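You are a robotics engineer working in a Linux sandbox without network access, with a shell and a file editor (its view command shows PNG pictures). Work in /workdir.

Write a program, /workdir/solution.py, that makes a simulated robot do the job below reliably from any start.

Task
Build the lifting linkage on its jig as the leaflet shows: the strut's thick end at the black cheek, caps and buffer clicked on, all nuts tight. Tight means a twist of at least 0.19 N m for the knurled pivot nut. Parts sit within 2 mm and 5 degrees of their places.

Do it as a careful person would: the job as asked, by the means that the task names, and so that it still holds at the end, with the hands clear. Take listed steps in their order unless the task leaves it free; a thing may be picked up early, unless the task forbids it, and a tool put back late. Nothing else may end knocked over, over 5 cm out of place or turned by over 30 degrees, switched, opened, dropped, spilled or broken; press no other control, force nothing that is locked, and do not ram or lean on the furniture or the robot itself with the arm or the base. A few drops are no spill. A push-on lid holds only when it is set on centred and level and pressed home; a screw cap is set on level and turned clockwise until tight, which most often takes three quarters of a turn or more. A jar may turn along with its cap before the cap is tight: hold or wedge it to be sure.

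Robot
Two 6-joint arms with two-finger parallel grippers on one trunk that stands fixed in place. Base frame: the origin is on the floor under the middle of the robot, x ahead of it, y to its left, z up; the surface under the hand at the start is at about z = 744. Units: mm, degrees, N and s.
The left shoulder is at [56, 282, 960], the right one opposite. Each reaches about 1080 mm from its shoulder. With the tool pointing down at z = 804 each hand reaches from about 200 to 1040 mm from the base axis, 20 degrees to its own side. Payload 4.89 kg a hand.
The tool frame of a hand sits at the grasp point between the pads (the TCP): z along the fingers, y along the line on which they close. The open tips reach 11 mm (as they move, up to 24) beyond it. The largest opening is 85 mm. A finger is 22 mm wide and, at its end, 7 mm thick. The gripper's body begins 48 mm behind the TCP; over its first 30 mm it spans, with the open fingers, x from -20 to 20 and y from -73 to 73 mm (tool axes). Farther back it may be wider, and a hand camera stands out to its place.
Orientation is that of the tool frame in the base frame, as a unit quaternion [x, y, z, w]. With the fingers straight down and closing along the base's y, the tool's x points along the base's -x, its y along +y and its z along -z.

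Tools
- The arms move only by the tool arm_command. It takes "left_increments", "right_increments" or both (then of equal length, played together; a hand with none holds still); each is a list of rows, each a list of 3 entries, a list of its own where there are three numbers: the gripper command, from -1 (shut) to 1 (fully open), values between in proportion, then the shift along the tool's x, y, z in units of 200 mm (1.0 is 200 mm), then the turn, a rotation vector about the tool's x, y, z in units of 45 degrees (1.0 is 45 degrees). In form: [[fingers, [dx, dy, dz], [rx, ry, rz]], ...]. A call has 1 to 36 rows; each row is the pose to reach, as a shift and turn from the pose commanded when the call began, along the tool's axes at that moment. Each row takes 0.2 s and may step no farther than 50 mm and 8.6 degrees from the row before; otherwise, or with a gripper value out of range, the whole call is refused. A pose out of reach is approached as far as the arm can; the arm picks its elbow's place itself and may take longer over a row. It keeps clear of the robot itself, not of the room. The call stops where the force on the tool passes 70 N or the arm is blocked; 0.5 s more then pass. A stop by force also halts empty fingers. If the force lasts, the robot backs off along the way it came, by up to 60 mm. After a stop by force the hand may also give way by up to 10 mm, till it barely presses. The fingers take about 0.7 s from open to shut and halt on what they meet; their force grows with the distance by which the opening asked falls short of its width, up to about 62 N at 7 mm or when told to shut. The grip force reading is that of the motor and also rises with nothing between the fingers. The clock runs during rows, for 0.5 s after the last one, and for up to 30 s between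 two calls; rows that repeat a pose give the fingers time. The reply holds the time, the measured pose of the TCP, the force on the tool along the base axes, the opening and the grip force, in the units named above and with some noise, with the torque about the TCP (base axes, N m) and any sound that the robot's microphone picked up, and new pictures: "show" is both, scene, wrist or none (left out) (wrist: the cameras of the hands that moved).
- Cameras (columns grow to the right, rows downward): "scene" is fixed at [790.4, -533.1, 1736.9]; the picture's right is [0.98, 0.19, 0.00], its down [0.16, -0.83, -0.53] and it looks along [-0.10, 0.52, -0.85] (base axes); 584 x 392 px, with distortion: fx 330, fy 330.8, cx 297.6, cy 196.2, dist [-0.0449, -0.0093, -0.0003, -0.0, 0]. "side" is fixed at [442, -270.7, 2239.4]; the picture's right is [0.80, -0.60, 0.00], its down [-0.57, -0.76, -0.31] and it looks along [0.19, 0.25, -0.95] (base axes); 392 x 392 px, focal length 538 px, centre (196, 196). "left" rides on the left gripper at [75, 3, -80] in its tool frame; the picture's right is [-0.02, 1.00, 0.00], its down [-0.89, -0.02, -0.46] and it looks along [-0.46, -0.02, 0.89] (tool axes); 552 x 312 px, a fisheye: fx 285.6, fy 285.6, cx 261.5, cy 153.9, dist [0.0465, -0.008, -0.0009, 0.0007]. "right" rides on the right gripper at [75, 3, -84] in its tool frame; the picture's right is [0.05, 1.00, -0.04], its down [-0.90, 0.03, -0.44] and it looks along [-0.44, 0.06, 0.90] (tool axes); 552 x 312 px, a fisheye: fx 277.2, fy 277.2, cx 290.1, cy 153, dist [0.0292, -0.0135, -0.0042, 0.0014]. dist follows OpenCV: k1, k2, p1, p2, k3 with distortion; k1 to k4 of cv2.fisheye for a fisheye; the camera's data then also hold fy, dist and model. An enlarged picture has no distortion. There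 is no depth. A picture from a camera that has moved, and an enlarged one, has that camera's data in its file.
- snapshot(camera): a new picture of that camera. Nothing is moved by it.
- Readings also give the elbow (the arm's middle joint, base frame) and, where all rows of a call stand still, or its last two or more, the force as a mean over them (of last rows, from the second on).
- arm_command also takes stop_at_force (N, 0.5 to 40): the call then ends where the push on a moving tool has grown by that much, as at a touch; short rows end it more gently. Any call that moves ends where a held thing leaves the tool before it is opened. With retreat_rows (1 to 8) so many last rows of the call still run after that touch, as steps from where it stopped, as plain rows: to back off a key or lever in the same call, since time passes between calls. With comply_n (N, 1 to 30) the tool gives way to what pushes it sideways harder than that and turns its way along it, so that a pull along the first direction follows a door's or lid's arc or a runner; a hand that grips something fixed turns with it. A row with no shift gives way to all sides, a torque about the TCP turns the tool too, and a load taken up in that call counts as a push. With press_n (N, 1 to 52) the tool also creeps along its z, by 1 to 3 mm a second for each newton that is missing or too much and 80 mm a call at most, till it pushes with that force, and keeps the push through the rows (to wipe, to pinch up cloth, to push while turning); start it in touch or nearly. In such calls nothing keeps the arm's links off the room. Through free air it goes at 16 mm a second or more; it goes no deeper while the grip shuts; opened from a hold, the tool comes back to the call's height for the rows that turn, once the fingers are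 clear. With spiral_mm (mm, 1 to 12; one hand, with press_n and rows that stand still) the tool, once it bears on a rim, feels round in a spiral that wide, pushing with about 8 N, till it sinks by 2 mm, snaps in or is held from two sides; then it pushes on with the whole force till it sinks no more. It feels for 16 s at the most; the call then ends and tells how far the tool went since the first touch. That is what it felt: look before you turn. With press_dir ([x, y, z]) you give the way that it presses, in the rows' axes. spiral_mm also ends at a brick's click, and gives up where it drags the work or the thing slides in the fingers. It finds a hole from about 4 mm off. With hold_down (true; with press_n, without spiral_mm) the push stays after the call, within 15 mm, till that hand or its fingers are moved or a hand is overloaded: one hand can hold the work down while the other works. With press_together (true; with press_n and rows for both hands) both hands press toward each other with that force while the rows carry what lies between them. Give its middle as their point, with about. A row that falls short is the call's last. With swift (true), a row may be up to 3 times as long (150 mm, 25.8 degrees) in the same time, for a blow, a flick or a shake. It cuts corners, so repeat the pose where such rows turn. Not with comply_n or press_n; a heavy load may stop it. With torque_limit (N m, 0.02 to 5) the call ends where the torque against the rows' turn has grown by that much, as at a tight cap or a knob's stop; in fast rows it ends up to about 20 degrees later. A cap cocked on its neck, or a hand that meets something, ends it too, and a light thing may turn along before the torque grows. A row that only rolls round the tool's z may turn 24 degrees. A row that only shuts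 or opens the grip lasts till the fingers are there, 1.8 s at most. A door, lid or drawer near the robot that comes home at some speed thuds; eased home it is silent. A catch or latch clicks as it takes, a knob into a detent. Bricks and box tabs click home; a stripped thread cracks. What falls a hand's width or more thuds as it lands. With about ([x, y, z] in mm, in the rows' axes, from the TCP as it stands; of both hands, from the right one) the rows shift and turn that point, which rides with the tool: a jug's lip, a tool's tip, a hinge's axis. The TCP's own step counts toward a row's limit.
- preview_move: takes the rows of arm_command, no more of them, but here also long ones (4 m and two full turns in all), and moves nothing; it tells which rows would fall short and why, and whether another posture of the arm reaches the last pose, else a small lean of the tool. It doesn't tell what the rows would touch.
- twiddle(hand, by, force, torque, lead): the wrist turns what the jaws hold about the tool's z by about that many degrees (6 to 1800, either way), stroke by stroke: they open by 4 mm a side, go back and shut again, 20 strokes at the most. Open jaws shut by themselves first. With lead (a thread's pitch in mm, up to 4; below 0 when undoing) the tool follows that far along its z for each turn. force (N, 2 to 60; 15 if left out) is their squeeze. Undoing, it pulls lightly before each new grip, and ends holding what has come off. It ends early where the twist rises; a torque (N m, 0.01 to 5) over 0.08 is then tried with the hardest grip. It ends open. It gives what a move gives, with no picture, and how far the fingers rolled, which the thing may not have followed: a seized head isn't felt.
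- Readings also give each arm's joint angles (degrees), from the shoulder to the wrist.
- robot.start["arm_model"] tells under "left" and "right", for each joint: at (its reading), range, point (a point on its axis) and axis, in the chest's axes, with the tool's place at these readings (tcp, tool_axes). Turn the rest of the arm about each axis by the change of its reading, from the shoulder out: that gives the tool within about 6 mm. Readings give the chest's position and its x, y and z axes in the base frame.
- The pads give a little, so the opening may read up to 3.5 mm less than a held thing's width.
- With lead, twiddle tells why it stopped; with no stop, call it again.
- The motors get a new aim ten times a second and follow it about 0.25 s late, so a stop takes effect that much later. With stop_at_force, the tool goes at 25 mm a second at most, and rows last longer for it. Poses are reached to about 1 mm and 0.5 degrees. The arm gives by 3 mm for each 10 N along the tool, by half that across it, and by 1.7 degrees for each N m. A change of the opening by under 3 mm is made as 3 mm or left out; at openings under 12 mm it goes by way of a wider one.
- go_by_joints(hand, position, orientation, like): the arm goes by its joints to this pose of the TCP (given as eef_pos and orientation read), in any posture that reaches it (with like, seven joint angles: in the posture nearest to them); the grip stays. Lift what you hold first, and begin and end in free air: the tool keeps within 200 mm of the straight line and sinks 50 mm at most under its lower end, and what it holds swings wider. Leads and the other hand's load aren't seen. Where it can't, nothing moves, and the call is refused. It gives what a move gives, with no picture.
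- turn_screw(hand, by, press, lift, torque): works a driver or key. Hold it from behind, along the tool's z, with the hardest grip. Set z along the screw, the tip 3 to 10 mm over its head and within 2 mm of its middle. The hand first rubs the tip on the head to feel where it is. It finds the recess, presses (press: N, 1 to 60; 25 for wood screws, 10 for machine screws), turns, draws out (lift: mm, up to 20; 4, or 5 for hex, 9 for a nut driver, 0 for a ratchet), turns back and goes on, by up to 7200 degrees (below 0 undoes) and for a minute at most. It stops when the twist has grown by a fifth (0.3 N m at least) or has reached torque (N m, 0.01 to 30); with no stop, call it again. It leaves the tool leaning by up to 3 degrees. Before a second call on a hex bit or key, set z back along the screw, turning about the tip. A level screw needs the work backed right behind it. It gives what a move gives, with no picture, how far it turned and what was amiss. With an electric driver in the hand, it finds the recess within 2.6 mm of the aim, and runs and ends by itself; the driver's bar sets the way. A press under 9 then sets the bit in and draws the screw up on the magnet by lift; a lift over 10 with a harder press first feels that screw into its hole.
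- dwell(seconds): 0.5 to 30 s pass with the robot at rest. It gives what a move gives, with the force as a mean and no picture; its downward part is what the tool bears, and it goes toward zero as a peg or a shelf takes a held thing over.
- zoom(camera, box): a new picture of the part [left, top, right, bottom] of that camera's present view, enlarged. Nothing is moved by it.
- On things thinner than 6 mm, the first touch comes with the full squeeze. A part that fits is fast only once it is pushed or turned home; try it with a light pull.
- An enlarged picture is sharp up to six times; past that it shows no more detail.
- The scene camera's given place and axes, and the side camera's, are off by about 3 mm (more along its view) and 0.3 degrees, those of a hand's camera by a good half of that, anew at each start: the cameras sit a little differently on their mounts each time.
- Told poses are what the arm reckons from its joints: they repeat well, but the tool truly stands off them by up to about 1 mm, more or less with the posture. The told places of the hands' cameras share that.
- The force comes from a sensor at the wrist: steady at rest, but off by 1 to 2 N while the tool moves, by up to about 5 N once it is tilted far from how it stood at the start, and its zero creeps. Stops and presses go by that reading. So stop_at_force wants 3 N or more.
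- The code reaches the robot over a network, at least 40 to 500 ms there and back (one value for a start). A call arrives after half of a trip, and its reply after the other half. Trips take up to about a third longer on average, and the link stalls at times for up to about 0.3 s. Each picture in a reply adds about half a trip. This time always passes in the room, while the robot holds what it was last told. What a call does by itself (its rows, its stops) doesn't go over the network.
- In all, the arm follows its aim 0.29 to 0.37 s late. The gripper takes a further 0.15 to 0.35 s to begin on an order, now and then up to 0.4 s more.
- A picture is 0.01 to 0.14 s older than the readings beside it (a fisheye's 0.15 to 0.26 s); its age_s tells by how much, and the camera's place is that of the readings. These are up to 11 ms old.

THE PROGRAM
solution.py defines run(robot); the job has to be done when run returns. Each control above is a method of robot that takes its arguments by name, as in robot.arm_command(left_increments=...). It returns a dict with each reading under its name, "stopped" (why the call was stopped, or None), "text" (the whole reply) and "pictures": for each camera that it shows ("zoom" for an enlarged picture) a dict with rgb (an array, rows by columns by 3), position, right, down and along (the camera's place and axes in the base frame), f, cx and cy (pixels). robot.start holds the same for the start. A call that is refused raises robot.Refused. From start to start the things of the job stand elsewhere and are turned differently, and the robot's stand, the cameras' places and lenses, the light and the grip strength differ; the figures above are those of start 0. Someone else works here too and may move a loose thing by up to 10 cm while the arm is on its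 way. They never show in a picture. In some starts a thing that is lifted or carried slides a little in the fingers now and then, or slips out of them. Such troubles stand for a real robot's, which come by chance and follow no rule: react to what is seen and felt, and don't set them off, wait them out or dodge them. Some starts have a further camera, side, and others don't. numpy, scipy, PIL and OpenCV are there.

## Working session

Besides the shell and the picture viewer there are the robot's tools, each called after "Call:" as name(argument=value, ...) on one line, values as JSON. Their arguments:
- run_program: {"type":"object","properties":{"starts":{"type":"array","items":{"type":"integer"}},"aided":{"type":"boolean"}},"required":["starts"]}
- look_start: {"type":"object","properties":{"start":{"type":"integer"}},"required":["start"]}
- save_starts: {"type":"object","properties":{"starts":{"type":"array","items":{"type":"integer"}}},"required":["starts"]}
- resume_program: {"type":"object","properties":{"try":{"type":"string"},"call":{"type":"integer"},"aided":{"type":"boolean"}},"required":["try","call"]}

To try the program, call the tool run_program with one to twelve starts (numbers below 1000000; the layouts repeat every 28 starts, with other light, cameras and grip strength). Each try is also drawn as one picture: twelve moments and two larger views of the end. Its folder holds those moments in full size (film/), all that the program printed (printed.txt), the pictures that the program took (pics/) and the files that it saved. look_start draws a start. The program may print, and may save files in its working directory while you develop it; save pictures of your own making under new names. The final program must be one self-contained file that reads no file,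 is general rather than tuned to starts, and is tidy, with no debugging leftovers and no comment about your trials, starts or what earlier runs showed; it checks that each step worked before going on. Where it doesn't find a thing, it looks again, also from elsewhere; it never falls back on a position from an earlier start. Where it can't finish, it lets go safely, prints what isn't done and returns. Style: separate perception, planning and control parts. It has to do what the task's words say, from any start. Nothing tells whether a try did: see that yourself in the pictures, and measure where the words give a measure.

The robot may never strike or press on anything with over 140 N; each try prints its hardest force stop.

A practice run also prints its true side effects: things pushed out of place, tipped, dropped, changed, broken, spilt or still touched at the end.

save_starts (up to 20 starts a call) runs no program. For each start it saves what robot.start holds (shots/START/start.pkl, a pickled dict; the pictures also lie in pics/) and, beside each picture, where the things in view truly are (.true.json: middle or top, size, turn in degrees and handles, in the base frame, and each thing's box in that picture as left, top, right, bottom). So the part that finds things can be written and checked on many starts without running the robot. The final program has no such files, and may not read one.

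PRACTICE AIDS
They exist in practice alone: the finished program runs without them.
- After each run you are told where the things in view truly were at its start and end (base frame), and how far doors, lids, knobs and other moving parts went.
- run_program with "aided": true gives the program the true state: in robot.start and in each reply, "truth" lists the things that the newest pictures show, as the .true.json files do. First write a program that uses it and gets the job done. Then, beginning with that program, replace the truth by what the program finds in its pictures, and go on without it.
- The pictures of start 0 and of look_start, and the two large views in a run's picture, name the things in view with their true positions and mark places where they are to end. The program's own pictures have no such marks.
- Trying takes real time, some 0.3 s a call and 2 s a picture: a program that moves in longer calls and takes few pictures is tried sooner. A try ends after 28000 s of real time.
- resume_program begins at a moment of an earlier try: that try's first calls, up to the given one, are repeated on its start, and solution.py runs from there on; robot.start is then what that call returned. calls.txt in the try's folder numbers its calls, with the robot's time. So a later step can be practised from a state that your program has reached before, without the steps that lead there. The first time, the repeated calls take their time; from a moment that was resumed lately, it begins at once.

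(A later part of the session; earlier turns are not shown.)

```bash
cd /workdir && wc -l dev/src/* && cat dev/build.py && cat dev/drv.py && cat dev/src/60_job*
```

```text
   191 dev/src/10_geometry.py
   286 dev/src/20_models.py
   308 dev/src/30_perception.py
   129 dev/src/35_survey.py
   178 dev/src/37_scene.py
    90 dev/src/40_reach.py
   282 dev/src/45_planner.py
   133 dev/src/50_control.py
   306 dev/src/55_fitter.py
   234 dev/src/60_job.py
  2137 total
import sys, glob
src='\n\n'.join(open(f).read().strip('\n')+'\n' for f in sorted(glob.glob('/workdir/dev/src/*.py')))
open('/workdir/dev/sol.py','w').write(src)
for d in sys.argv[1:]: src+='\n\n'+open(f'/workdir/dev/{d}.py').read()
open('/workdir/solution.py','w').write(src)
def go(robot):
    job=restore(robot,'/workdir/runs/036_start57/state05.pkl',198)
    h=min(job.hands.values(),key=lambda h:h.pose[2,3]); h.asked_opening=0; z=h.pose[2,3]
    h.press(12,spiral_mm=4); log('sank',z-h.pose[2,3])
    h.press(52,6)
    for _ in range(3):
        F=np.array(h._reading('contact_force'))
        h.play([moved(h.pose,F*(.2,.2,0))]*3)
    h.press(52,6)
    for _ in range(3):
        if h.heard_snap: break
        h.play([raised(h.pose,-2)]*3)
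    h.press(2)
    log('sank',z-h.pose[2,3])
    h.set_fingers(26); h.go(raised(h.pose,60))
# ======================================================================================
# The job
# ======================================================================================

class Job:
    def __init__(self, robot):
        self.hands = {side: Hand(robot, side) for side in ("left", "right")}
        self.todo = leaflet()
        self.scene = self.planner = self.at_work = None
        self.fitters = {}
        self.camera_heights = cycle((1190, 1160, 1220))

    def call_on(self, side):
        """Takes the other hand out of the way of this one."""
        for hand in self.hands.values():
            rest = tool_pose((420, hand.sign * 560, 1090))
            if hand.side != side and norm(place_of(hand.pose) - place_of(rest)) > 20:
                hand.move(raised(hand.pose, 30), moved(hand.pose, (-60, 0, 70)), rest)
        self.at_work = side
        return self.hands.get(side)

    def overview(self):
        """Views of the whole bench, each time from another height."""
        views, height = [], next(self.camera_heights)
        for side in self.hands:
            hand = self.call_on(side)
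            hand.asked_opening = FULL_OPENING
            for x, pitch, ys in ((540, 18, (550, 330, 110)), (710, 8, (110, 330, 550))):
                for y in ys:
                    tool = tool_pose((0, 0, 0), pitch=pitch)
                    hand.move(moved(tool, (x, hand.sign * y, height) - place_of(tool @ hand.camera.mount)), rest=2)
                    views.append(hand.look_ahead())
        return views

    def view_jig(self, side, jig):
        """Views of the jig from several sides, by which to calibrate this hand's camera."""
        hand, views = self.call_on(side), []
        end = np.sign(jig[1, 0]) * hand.sign
        pocket, middle = shift(end * POCKET_X), shift(end * 50, -20)
        for spot, yaw, most_pitch in ((pocket, 0, 15), (pocket, -70, 0), (pocket, 0, -20),
                                      (pocket, 70, 0), (middle, 0, 0)):
            if tools := hand.reach.viewpoints(hand.camera.mount, place_of(jig @ spot), 260, yaw, most_pitch):
                hand.move(tools[0], rest=2)
                views.append(hand.look(carry(jig @ spot, lattice((-80, 0, 80), (-80, 0, 80), [0]))))
        return views

    def touch_jig(self, side):
        """The height at which this hand feels a bare spot of the jig, if it reaches one."""
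        hand, scene = self.call_on(side), self.scene
        spots = carry(scene.jig, lattice((-185, -75, -40, 0, 40, 75, 185), (0, -35, 35), [tip_reach(0)]))
        things = JIG_GUIDES.at(scene.jig) + union(part.solids for part in scene.parts)
        tools = [tool for tool in map(tool_pose, spots[norm(spots - place_of(scene.jig), axis=1).argsort()])
                 if things.distance(carry(tool, finger_points(0))).min() > 10]
        tool = max(tools, key=lambda tool: min(hand.reach.spare(raised(tool, 80)), 120), default=None)
        if tool is None or hand.reach.spare(raised(tool, 80)) < 5:
            return None
        hand.asked_opening = 0
        hand.go(raised(tool, 75), raised(tool, 20))
        if not hand.feel(raised(tool, -8), 4):
            raise Trouble("the jig is not felt where it was seen")
        hand.press(3)
        height = hand.pose[2, 3] - tip_reach(0)
        hand.go(raised(tool, 80))
        return height if abs(height - scene.jig[2, 3]) < 4 else None

    def prepare(self):
        """Finds the jig and the parts, and calibrates both hands on the jig."""
        for _ in range(3):
            overview = self.overview()
            if (jig := Survey(overview).find_jig((742, 758))) is None:
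                continue
            views = {side: self.view_jig(side, jig) for side in reversed(self.hands)}
            jigs = {side: calibrate(hand.camera, views[side], jig) for side, hand in self.hands.items()}
            if all(found is not None for found in jigs.values()):
                break
        else:
            raise Trouble("the jig is not found")
        for side, hand in self.hands.items():
            balance_white(hand.camera, views[side], jigs[side])
        self.scene = Scene(midway(*jigs.values()), Survey(overview))
        for side, hand in self.hands.items():
            felt = calibrate(hand.camera, views[side], jigs[side], self.touch_jig(side))
            jigs[side] = jigs[side] if felt is None else felt
        survey = Survey(overview)
        self.scene = Scene(midway(*jigs.values()), survey)
        self.planner = Planner(self.scene, {side: hand.reach for side, hand in self.hands.items()})
        self.fitters = {side: Fitter(hand, self.scene, self.planner, jigs[side])
                        for side, hand in self.hands.items()}
        for kind in KINDS:
            for _ in range(self.scene.missing(kind)):
                self.look_for(kind, survey)
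        self.scene.map_bench(survey)

    def nearest_fitter(self, place):
        spare = {side: hand.reach.spare(tool_pose((max(place[0], 520), place[1], 900)))
                 for side, hand in self.hands.items()}
        side = self.at_work if spare.get(self.at_work, 0) > 100 else max(spare, key=spare.get)
        self.call_on(side)
        return self.fitters[side]

    def look_for(self, kind, survey):
        """Looks closely at the places where this survey suggests a lost part, till it is found."""
        for pose in self.scene.suspects(survey, kind)[:4]:
            views = self.nearest_fitter(place_of(pose)).inspect(Part(kind, pose))
            if self.scene.confirm(Part(kind, pose), views):
                return

    def find_anew(self, part):
        """Searches around a part whose place is in doubt, for it and for what it may have knocked aside."""
        place = part.middle
        survey = Survey(self.nearest_fitter(place).look_around(place), place[:2] - 280, (560, 560))
        self.scene.parts.remove(part)
        knocked = self.scene.gone_from(survey, place)
        for other in knocked:
            log('   KNOCKED', other.kind.name, other.middle.round())
            self.scene.parts.remove(other)
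        for lost in (part, *knocked):
            self.look_for(lost.kind, survey)

    def advance(self, seat):
        """Takes the next step toward filling this seat."""
        scene, planner, kind = self.scene, self.planner, seat.kind
        if scene.missing(kind):
            survey = Survey(self.overview())
            self.look_for(kind, survey)
            scene.map_bench(survey)
        goal, in_the_way = scene.jig @ seat.pose, scene.in_the_way_of(seat)
        parts = in_the_way or scene.loose(kind)
        if len(in_the_way) > 1 or in_the_way and parts[0].kind is not kind:
            leg = planner.best_leg(parts)
        elif in_the_way and parts[0].is_over(goal) and kind is not NUT:
            parts[0].pose, parts[0].seat = goal, seat
            return self.push_down(parts[0])
        else:
            leg = planner.best_leg(parts, goal)
        leg = leg or planner.best_leg(scene.crowding(parts))
        if leg:
            return self.carry(leg, seat)
        scene.felt = Solids()
        for part in parts:
            if drag := planner.drag(part):
                side, tool, slide = drag
                self.call_on(side)
                self.fitters[side].drag(tool, slide)
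                return self.find_anew(part)
        raise Trouble(f"no {kind.name} is found within reach")

    def carry(self, leg, seat):
        self.call_on(leg.side)
        fitter, part = self.fitters[leg.side], leg.part
        build_in = fitter.screw_on if part.kind is NUT else fitter.put_on
        try:
            if not fitter.pick(leg):
                return
            if not leg.is_last:
                fitter.lift()
                fitter.set_down(leg.goal)
            elif build_in(leg, seat) and fitter.looks_seated(part):
                return
        except Trouble:
            self.recover(part, fitter)
            raise
        if part.seat:
            self.push_down(part)
        elif part.kind is not STRUT and tilt_of(part.pose) > 3:
            self.find_anew(part)

    def push_down(self, part):
        """Pushes on each end of a part with the fingertips, and so feels and hears whether it is home."""
        for _ in range(3):
            gaps = []
            for *point, opening in part.kind.pushes:
                if push := self.planner.push(part, carry(part.pose, point), opening):
                    side, tool = push
                    self.call_on(side)
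                    gaps.append(self.fitters[side].push(part, tool, opening))
            log('   pushed', np.array(gaps), part.has_clicked)
            if gaps and min(gaps) < -min(part.seat.entry / 3, 4):
                self.find_anew(part)
                raise Trouble(f"the {part.kind.name} is not in its seat")
            is_down = max(gaps, default=np.inf) < 1.5
            if is_down and (part.has_clicked or not part.seat.clicks):
                return
        if not is_down:
            raise Trouble(f"the {part.kind.name} does not go right down")
        print(f"The {part.seat} is right down, but was not heard to click.")

    def recover(self, part, fitter):
        """Frees the hand, and finds anew a part whose place is in doubt."""
        hand = fitter.hand
        if fitter.is_holding and part.seat is None:
            with suppress(Trouble):
                hand.go(raised(hand.pose, 40), stride=10)
                fitter.set_down(part.pose)
        if fitter.part is not None:
            fitter.give_up()
        if part.seat is None:
            self.find_anew(part)

    def build(self, seat):
        trouble = Trouble("there is no way to its seat")
        for _ in range(14):
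            try:
                self.advance(seat)
            except Trouble as error:
                trouble = error
                if self.scene.is_filled(seat) or any(fitter.part for fitter in self.fitters.values()):
                    break
            if self.scene.is_filled(seat):
                return
        raise trouble

    def withdraw(self):
        """Leaves both hands empty and well clear of the work."""
        for fitter in self.fitters.values():
            if fitter.part is not None:
                with suppress(Trouble):
                    fitter.give_up()
        with suppress(Trouble):
            self.call_on(None)

    def run(self):
        try:
            self.prepare()
            while self.todo:
                self.build(self.todo[0])
                self.todo.pop(0)
        except Trouble as trouble:
            print(f"Stopped: {trouble}. Not done: {', '.join(map(str, self.todo))}.")
        self.withdraw()


def run(robot):
    Job(robot).run()
```

```bash
cd /workdir && cat dev/src/55_fitter*
```

```text
SNUG, TIGHT, AMPLY_TIGHT = 0.1, 0.21, 0.3                   # twists of a nut, in N m
TIGHTENING_STEPS = 16 * (1.5,) + 8 * (3,) + 8 * (9,)        # the longer ones serve pads that slip


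class Fitter:
    """One hand at work: it looks at parts, takes them, carries them and puts them in place."""

    def __init__(self, hand, scene, planner, jig):
        self.hand, self.scene, self.planner = hand, scene, planner
        self.jig = jig                  # where this arm's own readings put the jig
        self.part = self.grasp = None
        self.hold = None                # the pose of the held part in the tool frame

    def can_go(self, tool):
        """Whether the open hand reaches this pose and touches nothing there."""
        points = carry(tool, finger_points(FULL_OPENING))
        return min(self.hand.reach.spare(tool), self.scene.over_ground(points).min(),
                   self.scene.solids().distance(points).min()) > 10

    def travel(self, tool):
        self.hand.go(*self.planner.route(self.hand.side, self.hand.pose, tool))

    def bring_over(self, pose):
        """Carries the held part to this pose, or as low over it as is clear."""
        hand = self.hand
        hand.go(*self.planner.carrying_route(hand.side, hand.pose, self.holding_at(pose), self.part, self.hold),
                stride=30)

    def viewpoint(self, tool):
        """A pose above this one from which both ends of a long part are in view."""
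        tool = raised(tool, 135) @ shift(90)
        while not self.can_go(tool) and tool[0, 3] > 450:
            tool = moved(tool, (-10, 0, 0))
        return tool

    def look_around(self, place):
        """Wide views of the bench around this place."""
        hand, views = self.hand, []
        hand.asked_opening = FULL_OPENING
        for aside in ((-90, -70, 0), (-90, 70, 0), (20, 0, 0)):
            tool = tool_pose(np.add((max(place[0], 520), place[1], self.scene.bench + 300), aside), pitch=12)
            while not self.can_go(tool) and tool[0, 3] > 450:
                tool = moved(tool, (-10, 5 * hand.sign, 0)) @ turn(y=-1)
            self.travel(tool)
            views.append(hand.look_ahead())
        return views

    def inspect(self, part):
        """Views of a supposed part from several sides."""
        hand, views, size = self.hand, [], part.kind.radius + 14
        hand.asked_opening = FULL_OPENING
        for yaws in ((-80, -55, -30), (0,), (80, 55, 30)):
            tools = [tool for yaw in yaws
                     for tool in hand.reach.viewpoints(hand.camera.mount, part.middle, 175 + 1.1 * size, yaw)
                     if self.can_go(tool)]
            if tools:
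                self.travel(tools[0])
                views.append(hand.look(part.middle + lattice((-size, size), (-size, size), [0])))
        return views

    def locate(self, part, views, reach):
        """Corrects a part's pose from a new look at it, together with the earlier views."""
        kind, newest = part.kind, self.hand.look_over(part.points)
        screens = self.scene.solids().near(place_of(part.pose), 200)
        freedom = ((3, 3, 0.7, 0, 0, 0) if kind.is_round else (3, 3, 2, 10, 1, 2) if kind is STRUT
                   else (3, 3, 1.5, 0.5, 0.5, 2))
        rolls = kind.rolls if kind is STRUT and not views else [0]
        views += newest
        pose = Matcher(views, kind.edges, part.pose, screens).search(
            level_shifts(reach), freedom, turn(z=heading(part.pose))[:3, :3], lattice(rolls, [0], [0])).pose
        check = Matcher(newest, kind.edges, pose, screens).refine(pose, (1, 1, 1, 0, 0, 0))
        if check.support < kind.least_close_support:
            raise Trouble(f"the {kind.name} is not where it was seen")
        part.pose = pose

    def pick(self, leg):
        """Shuts the fingers on a part; returns False if a closer look calls for another grasp."""
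        hand, part, grasp = self.hand, leg.part, leg.grasp
        part.pose = part.pose @ leg.taken_as
        hand.asked_opening = FULL_OPENING
        views = []
        if part.kind.radius > 100:
            self.travel(self.viewpoint(raised(part.pose @ grasp.tool, 35)))
            planned = part.pose
            self.locate(part, views, 6)
            if norm(turn_of(inv(planned) @ part.pose)) > 5:
                return False
        hand.asked_opening = grasp.opening
        self.travel(hovering(part.pose @ grasp.tool))
        self.locate(part, views, 6)
        hand.go(backed_off(part.pose @ grasp.tool, 22), stride=15)
        self.locate(part, views, 2)
        if hand.feel(part.pose @ grasp.tool, 6):
            self.scene.felt += finger_solids(grasp.opening).near((0, 0, 20), grasp.opening / 2).at(hand.pose)
            raise Trouble("the fingers met something")
        hand.set_fingers(0)
        self.part, self.grasp, self.hold = part, grasp, inv(hand.pose) @ part.pose
        self.check_hold()
        return True

    def lift(self):
        hand = self.hand
        slide = self.planner.way_out(self.part, hand.pose, self.grasp)
        if slide.any():
            hand.feel(moved(hand.pose, slide + 1.5 * UP), 15)
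        hand.go(raised(hand.pose, 25), stride=10)
        self.check_hold()

    def check_hold(self):
        """Makes sure that the part is between the fingers, and finds how it sits there."""
        hand, kind = self.hand, self.part.kind
        if not self.is_holding:
            raise Trouble(f"the {kind.name} is not in the fingers")
        views = hand.look_over(carry(hand.pose @ self.hold, kind.skin))
        tool = views[0].tool
        pads, axes, spin = tool @ shift(z=15), tool[:3, :3], 0 if kind.is_round else 1
        on_pads = inv(pads) @ tool @ self.hold
        screens = self.scene.solids(without=self.part).near(place_of(tool), 90) + kind.solids.at(tool @ self.hold)
        matcher = Matcher(views, edges_at(on_pads, kind.edges), pads, screens)
        fit = matcher.refine(pads, (0.5, 1, 0, 0.5, 1, spin), axes=axes)
        if fit.seen < 35:
            return
        if kind is not BAR:         # whose ends are out of view
            slid = matcher.search(lattice(np.r_[-8:9], [0], np.r_[-4:11:2]), (3, 0.7, 3, 0.5, 5, spin),
                                  axes=axes, turns=lattice([0], np.r_[-18:19:2], [0]))
            fit = slid if slid.support > fit.support + 0.15 else fit
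        if fit.support < 0.35:
            raise Trouble(f"the {kind.name} has turned in the fingers")
        self.hold = inv(tool) @ fit.pose @ on_pads

    @property
    def is_holding(self):
        return self.part is not None and -4.5 < self.hand.opening - self.grasp.width < 2

    def holding_at(self, pose):
        """The tool pose that puts the held part at this pose."""
        return pose @ inv(self.hold)

    def gap(self, goal):
        """How far the held part is above this pose."""
        return (self.hand.pose @ self.hold)[2, 3] - goal[2, 3]

    def look_at_seat(self, seat):
        span = np.linspace(-1, 1, 9) * (seat.kind.radius + 40)
        return self.hand.look_over(carry(self.jig @ seat.pose, lattice(span, span, [0])))

    def _screens(self):
        """All that may hide a piece of the jig, where this arm finds it."""
        solids = self.scene.solids(without=self.part).near(place_of(self.jig), 220)
        solids = solids.at(self.jig @ inv(self.scene.jig))
        return solids if self.part is None else solids + self.part.kind.solids.at(self.hand.pose @ self.hold)

    def locate_jig(self, views, without=None):
        matcher = Matcher(views, self.scene.assembly_edges(without), self.jig, self._screens())
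        fit = matcher.search(level_shifts(3), (1.5, 1.5, 0, 0, 0, 0.15))
        if fit.support < 0.3:
            raise Trouble("the jig does not look as it should")
        self.jig = fit.pose

    def insert(self, leg, seat):
        """Brings the held part on to its pins or into its pocket."""
        hand, on_jig = self.hand, inv(self.scene.jig) @ leg.goal
        self.lift()
        self.bring_over(raised(self.jig @ on_jig, seat.entry + 14))
        for attempt in range(3):
            self.check_hold()
            self.locate_jig(self.look_at_seat(seat))
            if self.lower(self.jig @ on_jig, seat, feel_round=attempt > 0):
                return
            hand.go(raised(hand.pose, 30), stride=10)
        raise Trouble(f"the {seat.kind.name} does not go in")

    def lower(self, goal, seat, feel_round):
        """Lowers the held part toward this pose in its seat; tells whether it got past the rim."""
        hand, rim = self.hand, seat.entry - 2.5
        unturned = THREAD_LENGTH if seat.kind is NUT else 0.0

        def may_jump():
            """Whether it is caught so high that a firm push would end in a hard landing."""
            return seat.force == FIRM and self.gap(goal) > (rim if seat.clicks else seat.entry)

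        hand.settle(self.holding_at(raised(goal, seat.entry + 3)))
        hand.heard_snap = False
        hand.feel(raised(hand.pose, unturned - self.gap(goal) - 1.5), 8)
        if not self.is_holding:
            raise Trouble(f"the {seat.kind.name} has slipped out")
        if may_jump() or feel_round and self.gap(goal) > rim:
            hand.press(12, spiral_mm=4)
        if not may_jump() and (seat.force == FIRM or self.gap(goal) > unturned + 1):
            hand.push_home(seat.force, hand.pose[2, 3] - self.gap(goal) + unturned, till_snap=seat.clicks)
        return self.gap(goal) < rim

    def put_on(self, leg, seat):
        """Puts the held part in its seat and lets go; tells whether it was felt or heard to go home."""
        part = self.part
        self.insert(leg, seat)
        is_down = self.gap(self.jig @ seat.pose) < 2
        part.pose, part.seat = self.scene.jig @ seat.pose, seat
        self.let_go()
        part.has_clicked = self.hand.heard_snap
        return part.has_clicked if seat.clicks else is_down

    def screw_on(self, leg, seat):
        """Screws the held nut tight and lets go. If the fingers lose it, it stays on its pin to be taken anew."""
        nut, twist = self.part, 0.0
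        if not nut.is_over(leg.goal):
            self.insert(leg, seat)
        with suppress(Trouble):
            twist = self.screw(self.jig @ seat.pose)
        nut.pose = raised(self.scene.jig @ seat.pose, np.clip(self.gap(self.jig @ seat.pose), 0, THREAD_LENGTH))
        nut.seat = seat if twist > SNUG else None
        if SNUG < twist < TIGHT:
            print(f"The {seat} may not be tight: the pads slip on it at {twist:.2f} N m.")
        self.let_go()
        return twist > SNUG

    def screw(self, goal):
        """Runs the held nut down with a light grip and tightens it with a hard one; returns the twist."""
        hand, grasp, gap = self.hand, self.grasp, self.gap(goal)
        nut = hand.pose @ self.hold
        home = shift(*place_of(nut)[:2], goal[2, 3]) @ turn(z=heading(nut))
        first, last = self.planner.stroke(hand.side, self.part, home, grasp)
        pace = 22.0 if grasp.tool[2, 2] < -0.999 else 12.0

        def tool_at(angle):
            return self.holding_at(raised(home, max(gap - 0.5, 0)) @ turn(z=angle))

        def sweep(opening, start, end):
            nonlocal gap
            angles = np.linspace(start, end, int(np.ceil(abs(end - start) / pace)) + 1)
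            hand.asked_opening = opening
            hand.play([tool_at(angle) for angle in angles], origin=tool_at(start), swift=True)
            gap -= THREAD_PITCH * max(start - end, 0) / 360
            return hand.twist_about(place_of(home))

        angle = twist = 0.0
        while twist < TIGHT and gap > -5 and first - last > 25:
            sweep(grasp.width - 2, angle, last)
            if hand.squeeze < 5:
                break
            idle, angle = sweep(grasp.opening, last, first), first
            log('   stroke', round(gap,1), first, last, '%.2f'%idle)
            if norm(place_of(hand.pose) - place_of(tool_at(first))) > 1:
                hand.go(tool_at(first))
            for step in TIGHTENING_STEPS if gap < 0 else ():
                twist, angle = max(twist, sweep(0, angle, angle - step) - idle), angle - step
                log('   probe %.2f'%twist)
                if twist > AMPLY_TIGHT or angle < (first - 11 if twist < SNUG else last + 12):
                    break
        return twist

    def looks_seated(self, part):
        hand, kind, seat = self.hand, part.kind, part.seat
        if kind.radius > 100:
            self.travel(self.viewpoint(hand.pose))
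        goal = self.jig @ seat.pose
        views = hand.look_over(carry(goal, kind.skin))
        with suppress(Trouble):
            self.locate_jig(views if kind.radius > 100 else self.look_at_seat(seat), without=part)
        goal = self.jig @ seat.pose
        tilt = 0.3 if kind.is_round else 3
        fit = Matcher(views, kind.edges, goal, self._screens()).search(
            lattice([0], [0], np.arange(-1, seat.entry + 3)), (0.1, 0.1, 5, tilt, tilt, 0))
        return fit.support > 0.5 and abs(carry(fit.pose, kind.footing) - carry(goal, kind.footing)).max() < 1.4

    def push(self, part, tool, opening):
        """Bears down on a part with the fingertips; returns how far above this tool pose they come to rest."""
        hand, seat, tool = self.hand, part.seat, self.jig @ inv(self.scene.jig) @ tool
        hand.asked_opening, hand.heard_snap = opening, part.has_clicked
        self.travel(raised(tool, seat.entry + 12))
        hand.feel(raised(tool, -1), 6)
        hand.push_home(seat.force, tool[2, 3], till_snap=seat.clicks)
        gap, part.has_clicked = hand.pose[2, 3] - tool[2, 3], hand.heard_snap
        hand.go(raised(hand.pose, 45), stride=15)
        return gap

    def drag(self, tool, slide):
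        """Draws along whatever the fingertips meet at about this pose."""
        hand = self.hand
        hand.asked_opening = 0
        self.travel(raised(tool, 20))
        if hand.feel(raised(tool, -20), 5):
            hand.press(8)
            hand.feel(moved(hand.pose, slide - 2 * UP), 20)
        hand.go(raised(hand.pose, 45), stride=15)

    def set_down(self, goal):
        self.bring_over(raised(goal, 20))
        self.check_hold()
        self.hand.feel(self.holding_at(raised(goal, -1.5)), 5)
        self.part.pose = goal
        self.let_go()

    def give_up(self):
        """Lowers what is still held on to whatever lies below, and lets go of it."""
        hand, part = self.hand, self.part
        if self.is_holding:
            hand.feel(raised(hand.pose, -150), 6)
        if part.seat is None:
            part.pose = hand.pose @ self.hold
        self.let_go()

    def let_go(self):
        self.hand.set_fingers(self.grasp.opening)
        self.part = None
        self.hand.go(backed_off(self.hand.pose, 35), stride=15)
```

```bash
cd /workdir && cat dev/src/50_control*
```

```text
# ======================================================================================
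# Control
# ======================================================================================

class Trouble(Exception):
    """A step did not go as planned."""


class Hand:
    """One arm with its gripper and its camera."""

    def __init__(self, robot, side):
        self.robot, self.side = robot, side
        self.sign = 1 if side == "left" else -1
        self.reach = Reach(robot.start, side)
        self.reply = robot.snapshot(camera=side) | robot.start
        self.camera = HandCamera(self.reply["pictures"][side], self.pose)
        self.asked_opening = FULL_OPENING
        self.heard_snap = False         # of a part that clicked on, and has not popped off since

    def _reading(self, name):
        return self.reply[f"{self.side}_{name}"]

    @property
    def pose(self):
        pose = shift(*self._reading("eef_pos"))
        pose[:3, :3] = Rotation.from_quat(self._reading("orientation")).as_matrix()
        return pose

    @property
    def opening(self):
        return float(self._reading("opening"))

    @property
    def squeeze(self):
        return float(self._reading("gripper_force"))

    def twist_about(self, point):
        """The torque on the tool, in N m, about the upright through this point."""
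        lever = (place_of(self.pose) - point) / 1000
        return (self._reading("wrist_torque") + np.cross(lever, self._reading("contact_force")))[2]

    def play(self, poses, origin=None, **options):
        """Plays these poses as rows from the present pose; returns why the call stopped, if it did."""
        fingers = float(np.clip(2 * self.asked_opening / FULL_OPENING - 1, -1, 1))
        steps = [inv(self.pose if origin is None else origin) @ pose for pose in poses]
        rows = [[fingers, (place_of(s) / 200).round(7).tolist(), (turn_of(s) / 45).round(7).tolist()]
                for s in steps]
        try:
            self.reply = self.robot.arm_command(**{f"{self.side}_increments": rows}, **options)
        except self.robot.Refused as refusal:
            raise Trouble(f"the {self.side} arm refused to move ({refusal})") from refusal
        sounds = self.reply["text"].partition("heard:")[2].partition("\n")[0]
        self.heard_snap = (self.heard_snap or "snap" in sounds) and "pop" not in sounds
        return self.reply["stopped"]

    def move(self, *goals, stride=42.0, rest=0, **options):
        """Goes through the goals by straight lines, so many mm a row, and rests for some rows."""
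        path = [self.reach.drawn_in(pose) for pose in path_through((self.pose, *goals), stride)]
        path += path[-1:] * rest
        for rows in np.array_split(path, -(-len(path) // 36)):
            stopped = self.play(rows, **options)
            if stopped:
                return stopped
            if not options and norm(place_of(self.pose) - place_of(rows[-1])) > 6:
                return "fell short"
        return None

    def go(self, *goals, stride=42.0):
        """A move through free air."""
        stopped = self.move(*goals, stride=stride, rest=2)
        if stopped == "fell short" and norm(place_of(self.pose) - place_of(goals[-1])) < 30:
            stopped = self.move(goals[-1], rest=2)
        if stopped:
            raise Trouble(f"the {self.side} arm was stopped ({stopped})")

    def settle(self, goal):
        """Goes to a pose nearby, as exactly as the arm can."""
        for _ in range(3):
            self.go(goal, stride=15)
            if norm((place_of(self.pose) - place_of(goal))[:2]) < 0.35:
                break

    def feel(self, goal, force):
        """Goes slowly toward the goal; tells whether it met something."""
        return bool(self.move(goal, stride=4, stop_at_force=force))

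    def press(self, force, rows=4, **options):
        """Bears straight down with this force."""
        self.play([self.pose] * rows, press_n=force, press_dir=(-self.pose[2, :3]).tolist(), **options)

    def push_home(self, force, height, till_snap=False):
        """Presses till the tool is down at this height or sinks no more, and eases off again."""
        for _ in range(4):
            before = self.pose[2, 3]
            self.press(force, 6 + int(min(max(before - height, 0), 20) / 2))
            if self.pose[2, 3] < height + 0.5 or self.pose[2, 3] > before - 0.3:
                break
        for _ in range(3):
            if till_snap and not self.heard_snap:
                self.straighten_push()
        self.press(2)

    def straighten_push(self):
        """Gives way to the side force that comes with a push, and bears down a little harder."""
        aside = np.multiply(self._reading("contact_force"), (0.2, 0.2, 0))
        self.play([moved(self.pose, aside - 2 * UP)] * 3)

    def set_fingers(self, opening):
        self.asked_opening = opening
        self.play([self.pose] * 2)

    def look(self, points):
        """An enlarged picture of these points of the base frame."""
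        area = self.camera.box_around(carry(inv(self.pose), points))
        picture = self.robot.zoom(camera=self.side, box=area)["pictures"]["zoom"]
        return View(picture, self.camera, self.opening)

    def look_ahead(self):
        """A picture of all that lies before the camera."""
        rays = [(-62, 0, 100), (62, 0, 100), (0, -70, 100), (0, 70, 100)]
        return self.look(carry(self.pose @ self.camera.mount, rays))

    def look_over(self, points):
        """Pictures of those of the points that are in view; a long thing is taken in halves."""
        local = carry(inv(self.pose @ self.camera.mount), points)
        points = points[(abs(local[:, :2]) < local[:, 2:] * (0.7, 0.62)).all(1)]
        if len(points) < 4:
            return []
        along = carry(inv(self.pose), points)[:, 0]
        if np.ptp(along) < 190:
            return [self.look(points)]
        return [self.look(points[abs(along - end) < 110]) for end in (along.min(), along.max())]
```

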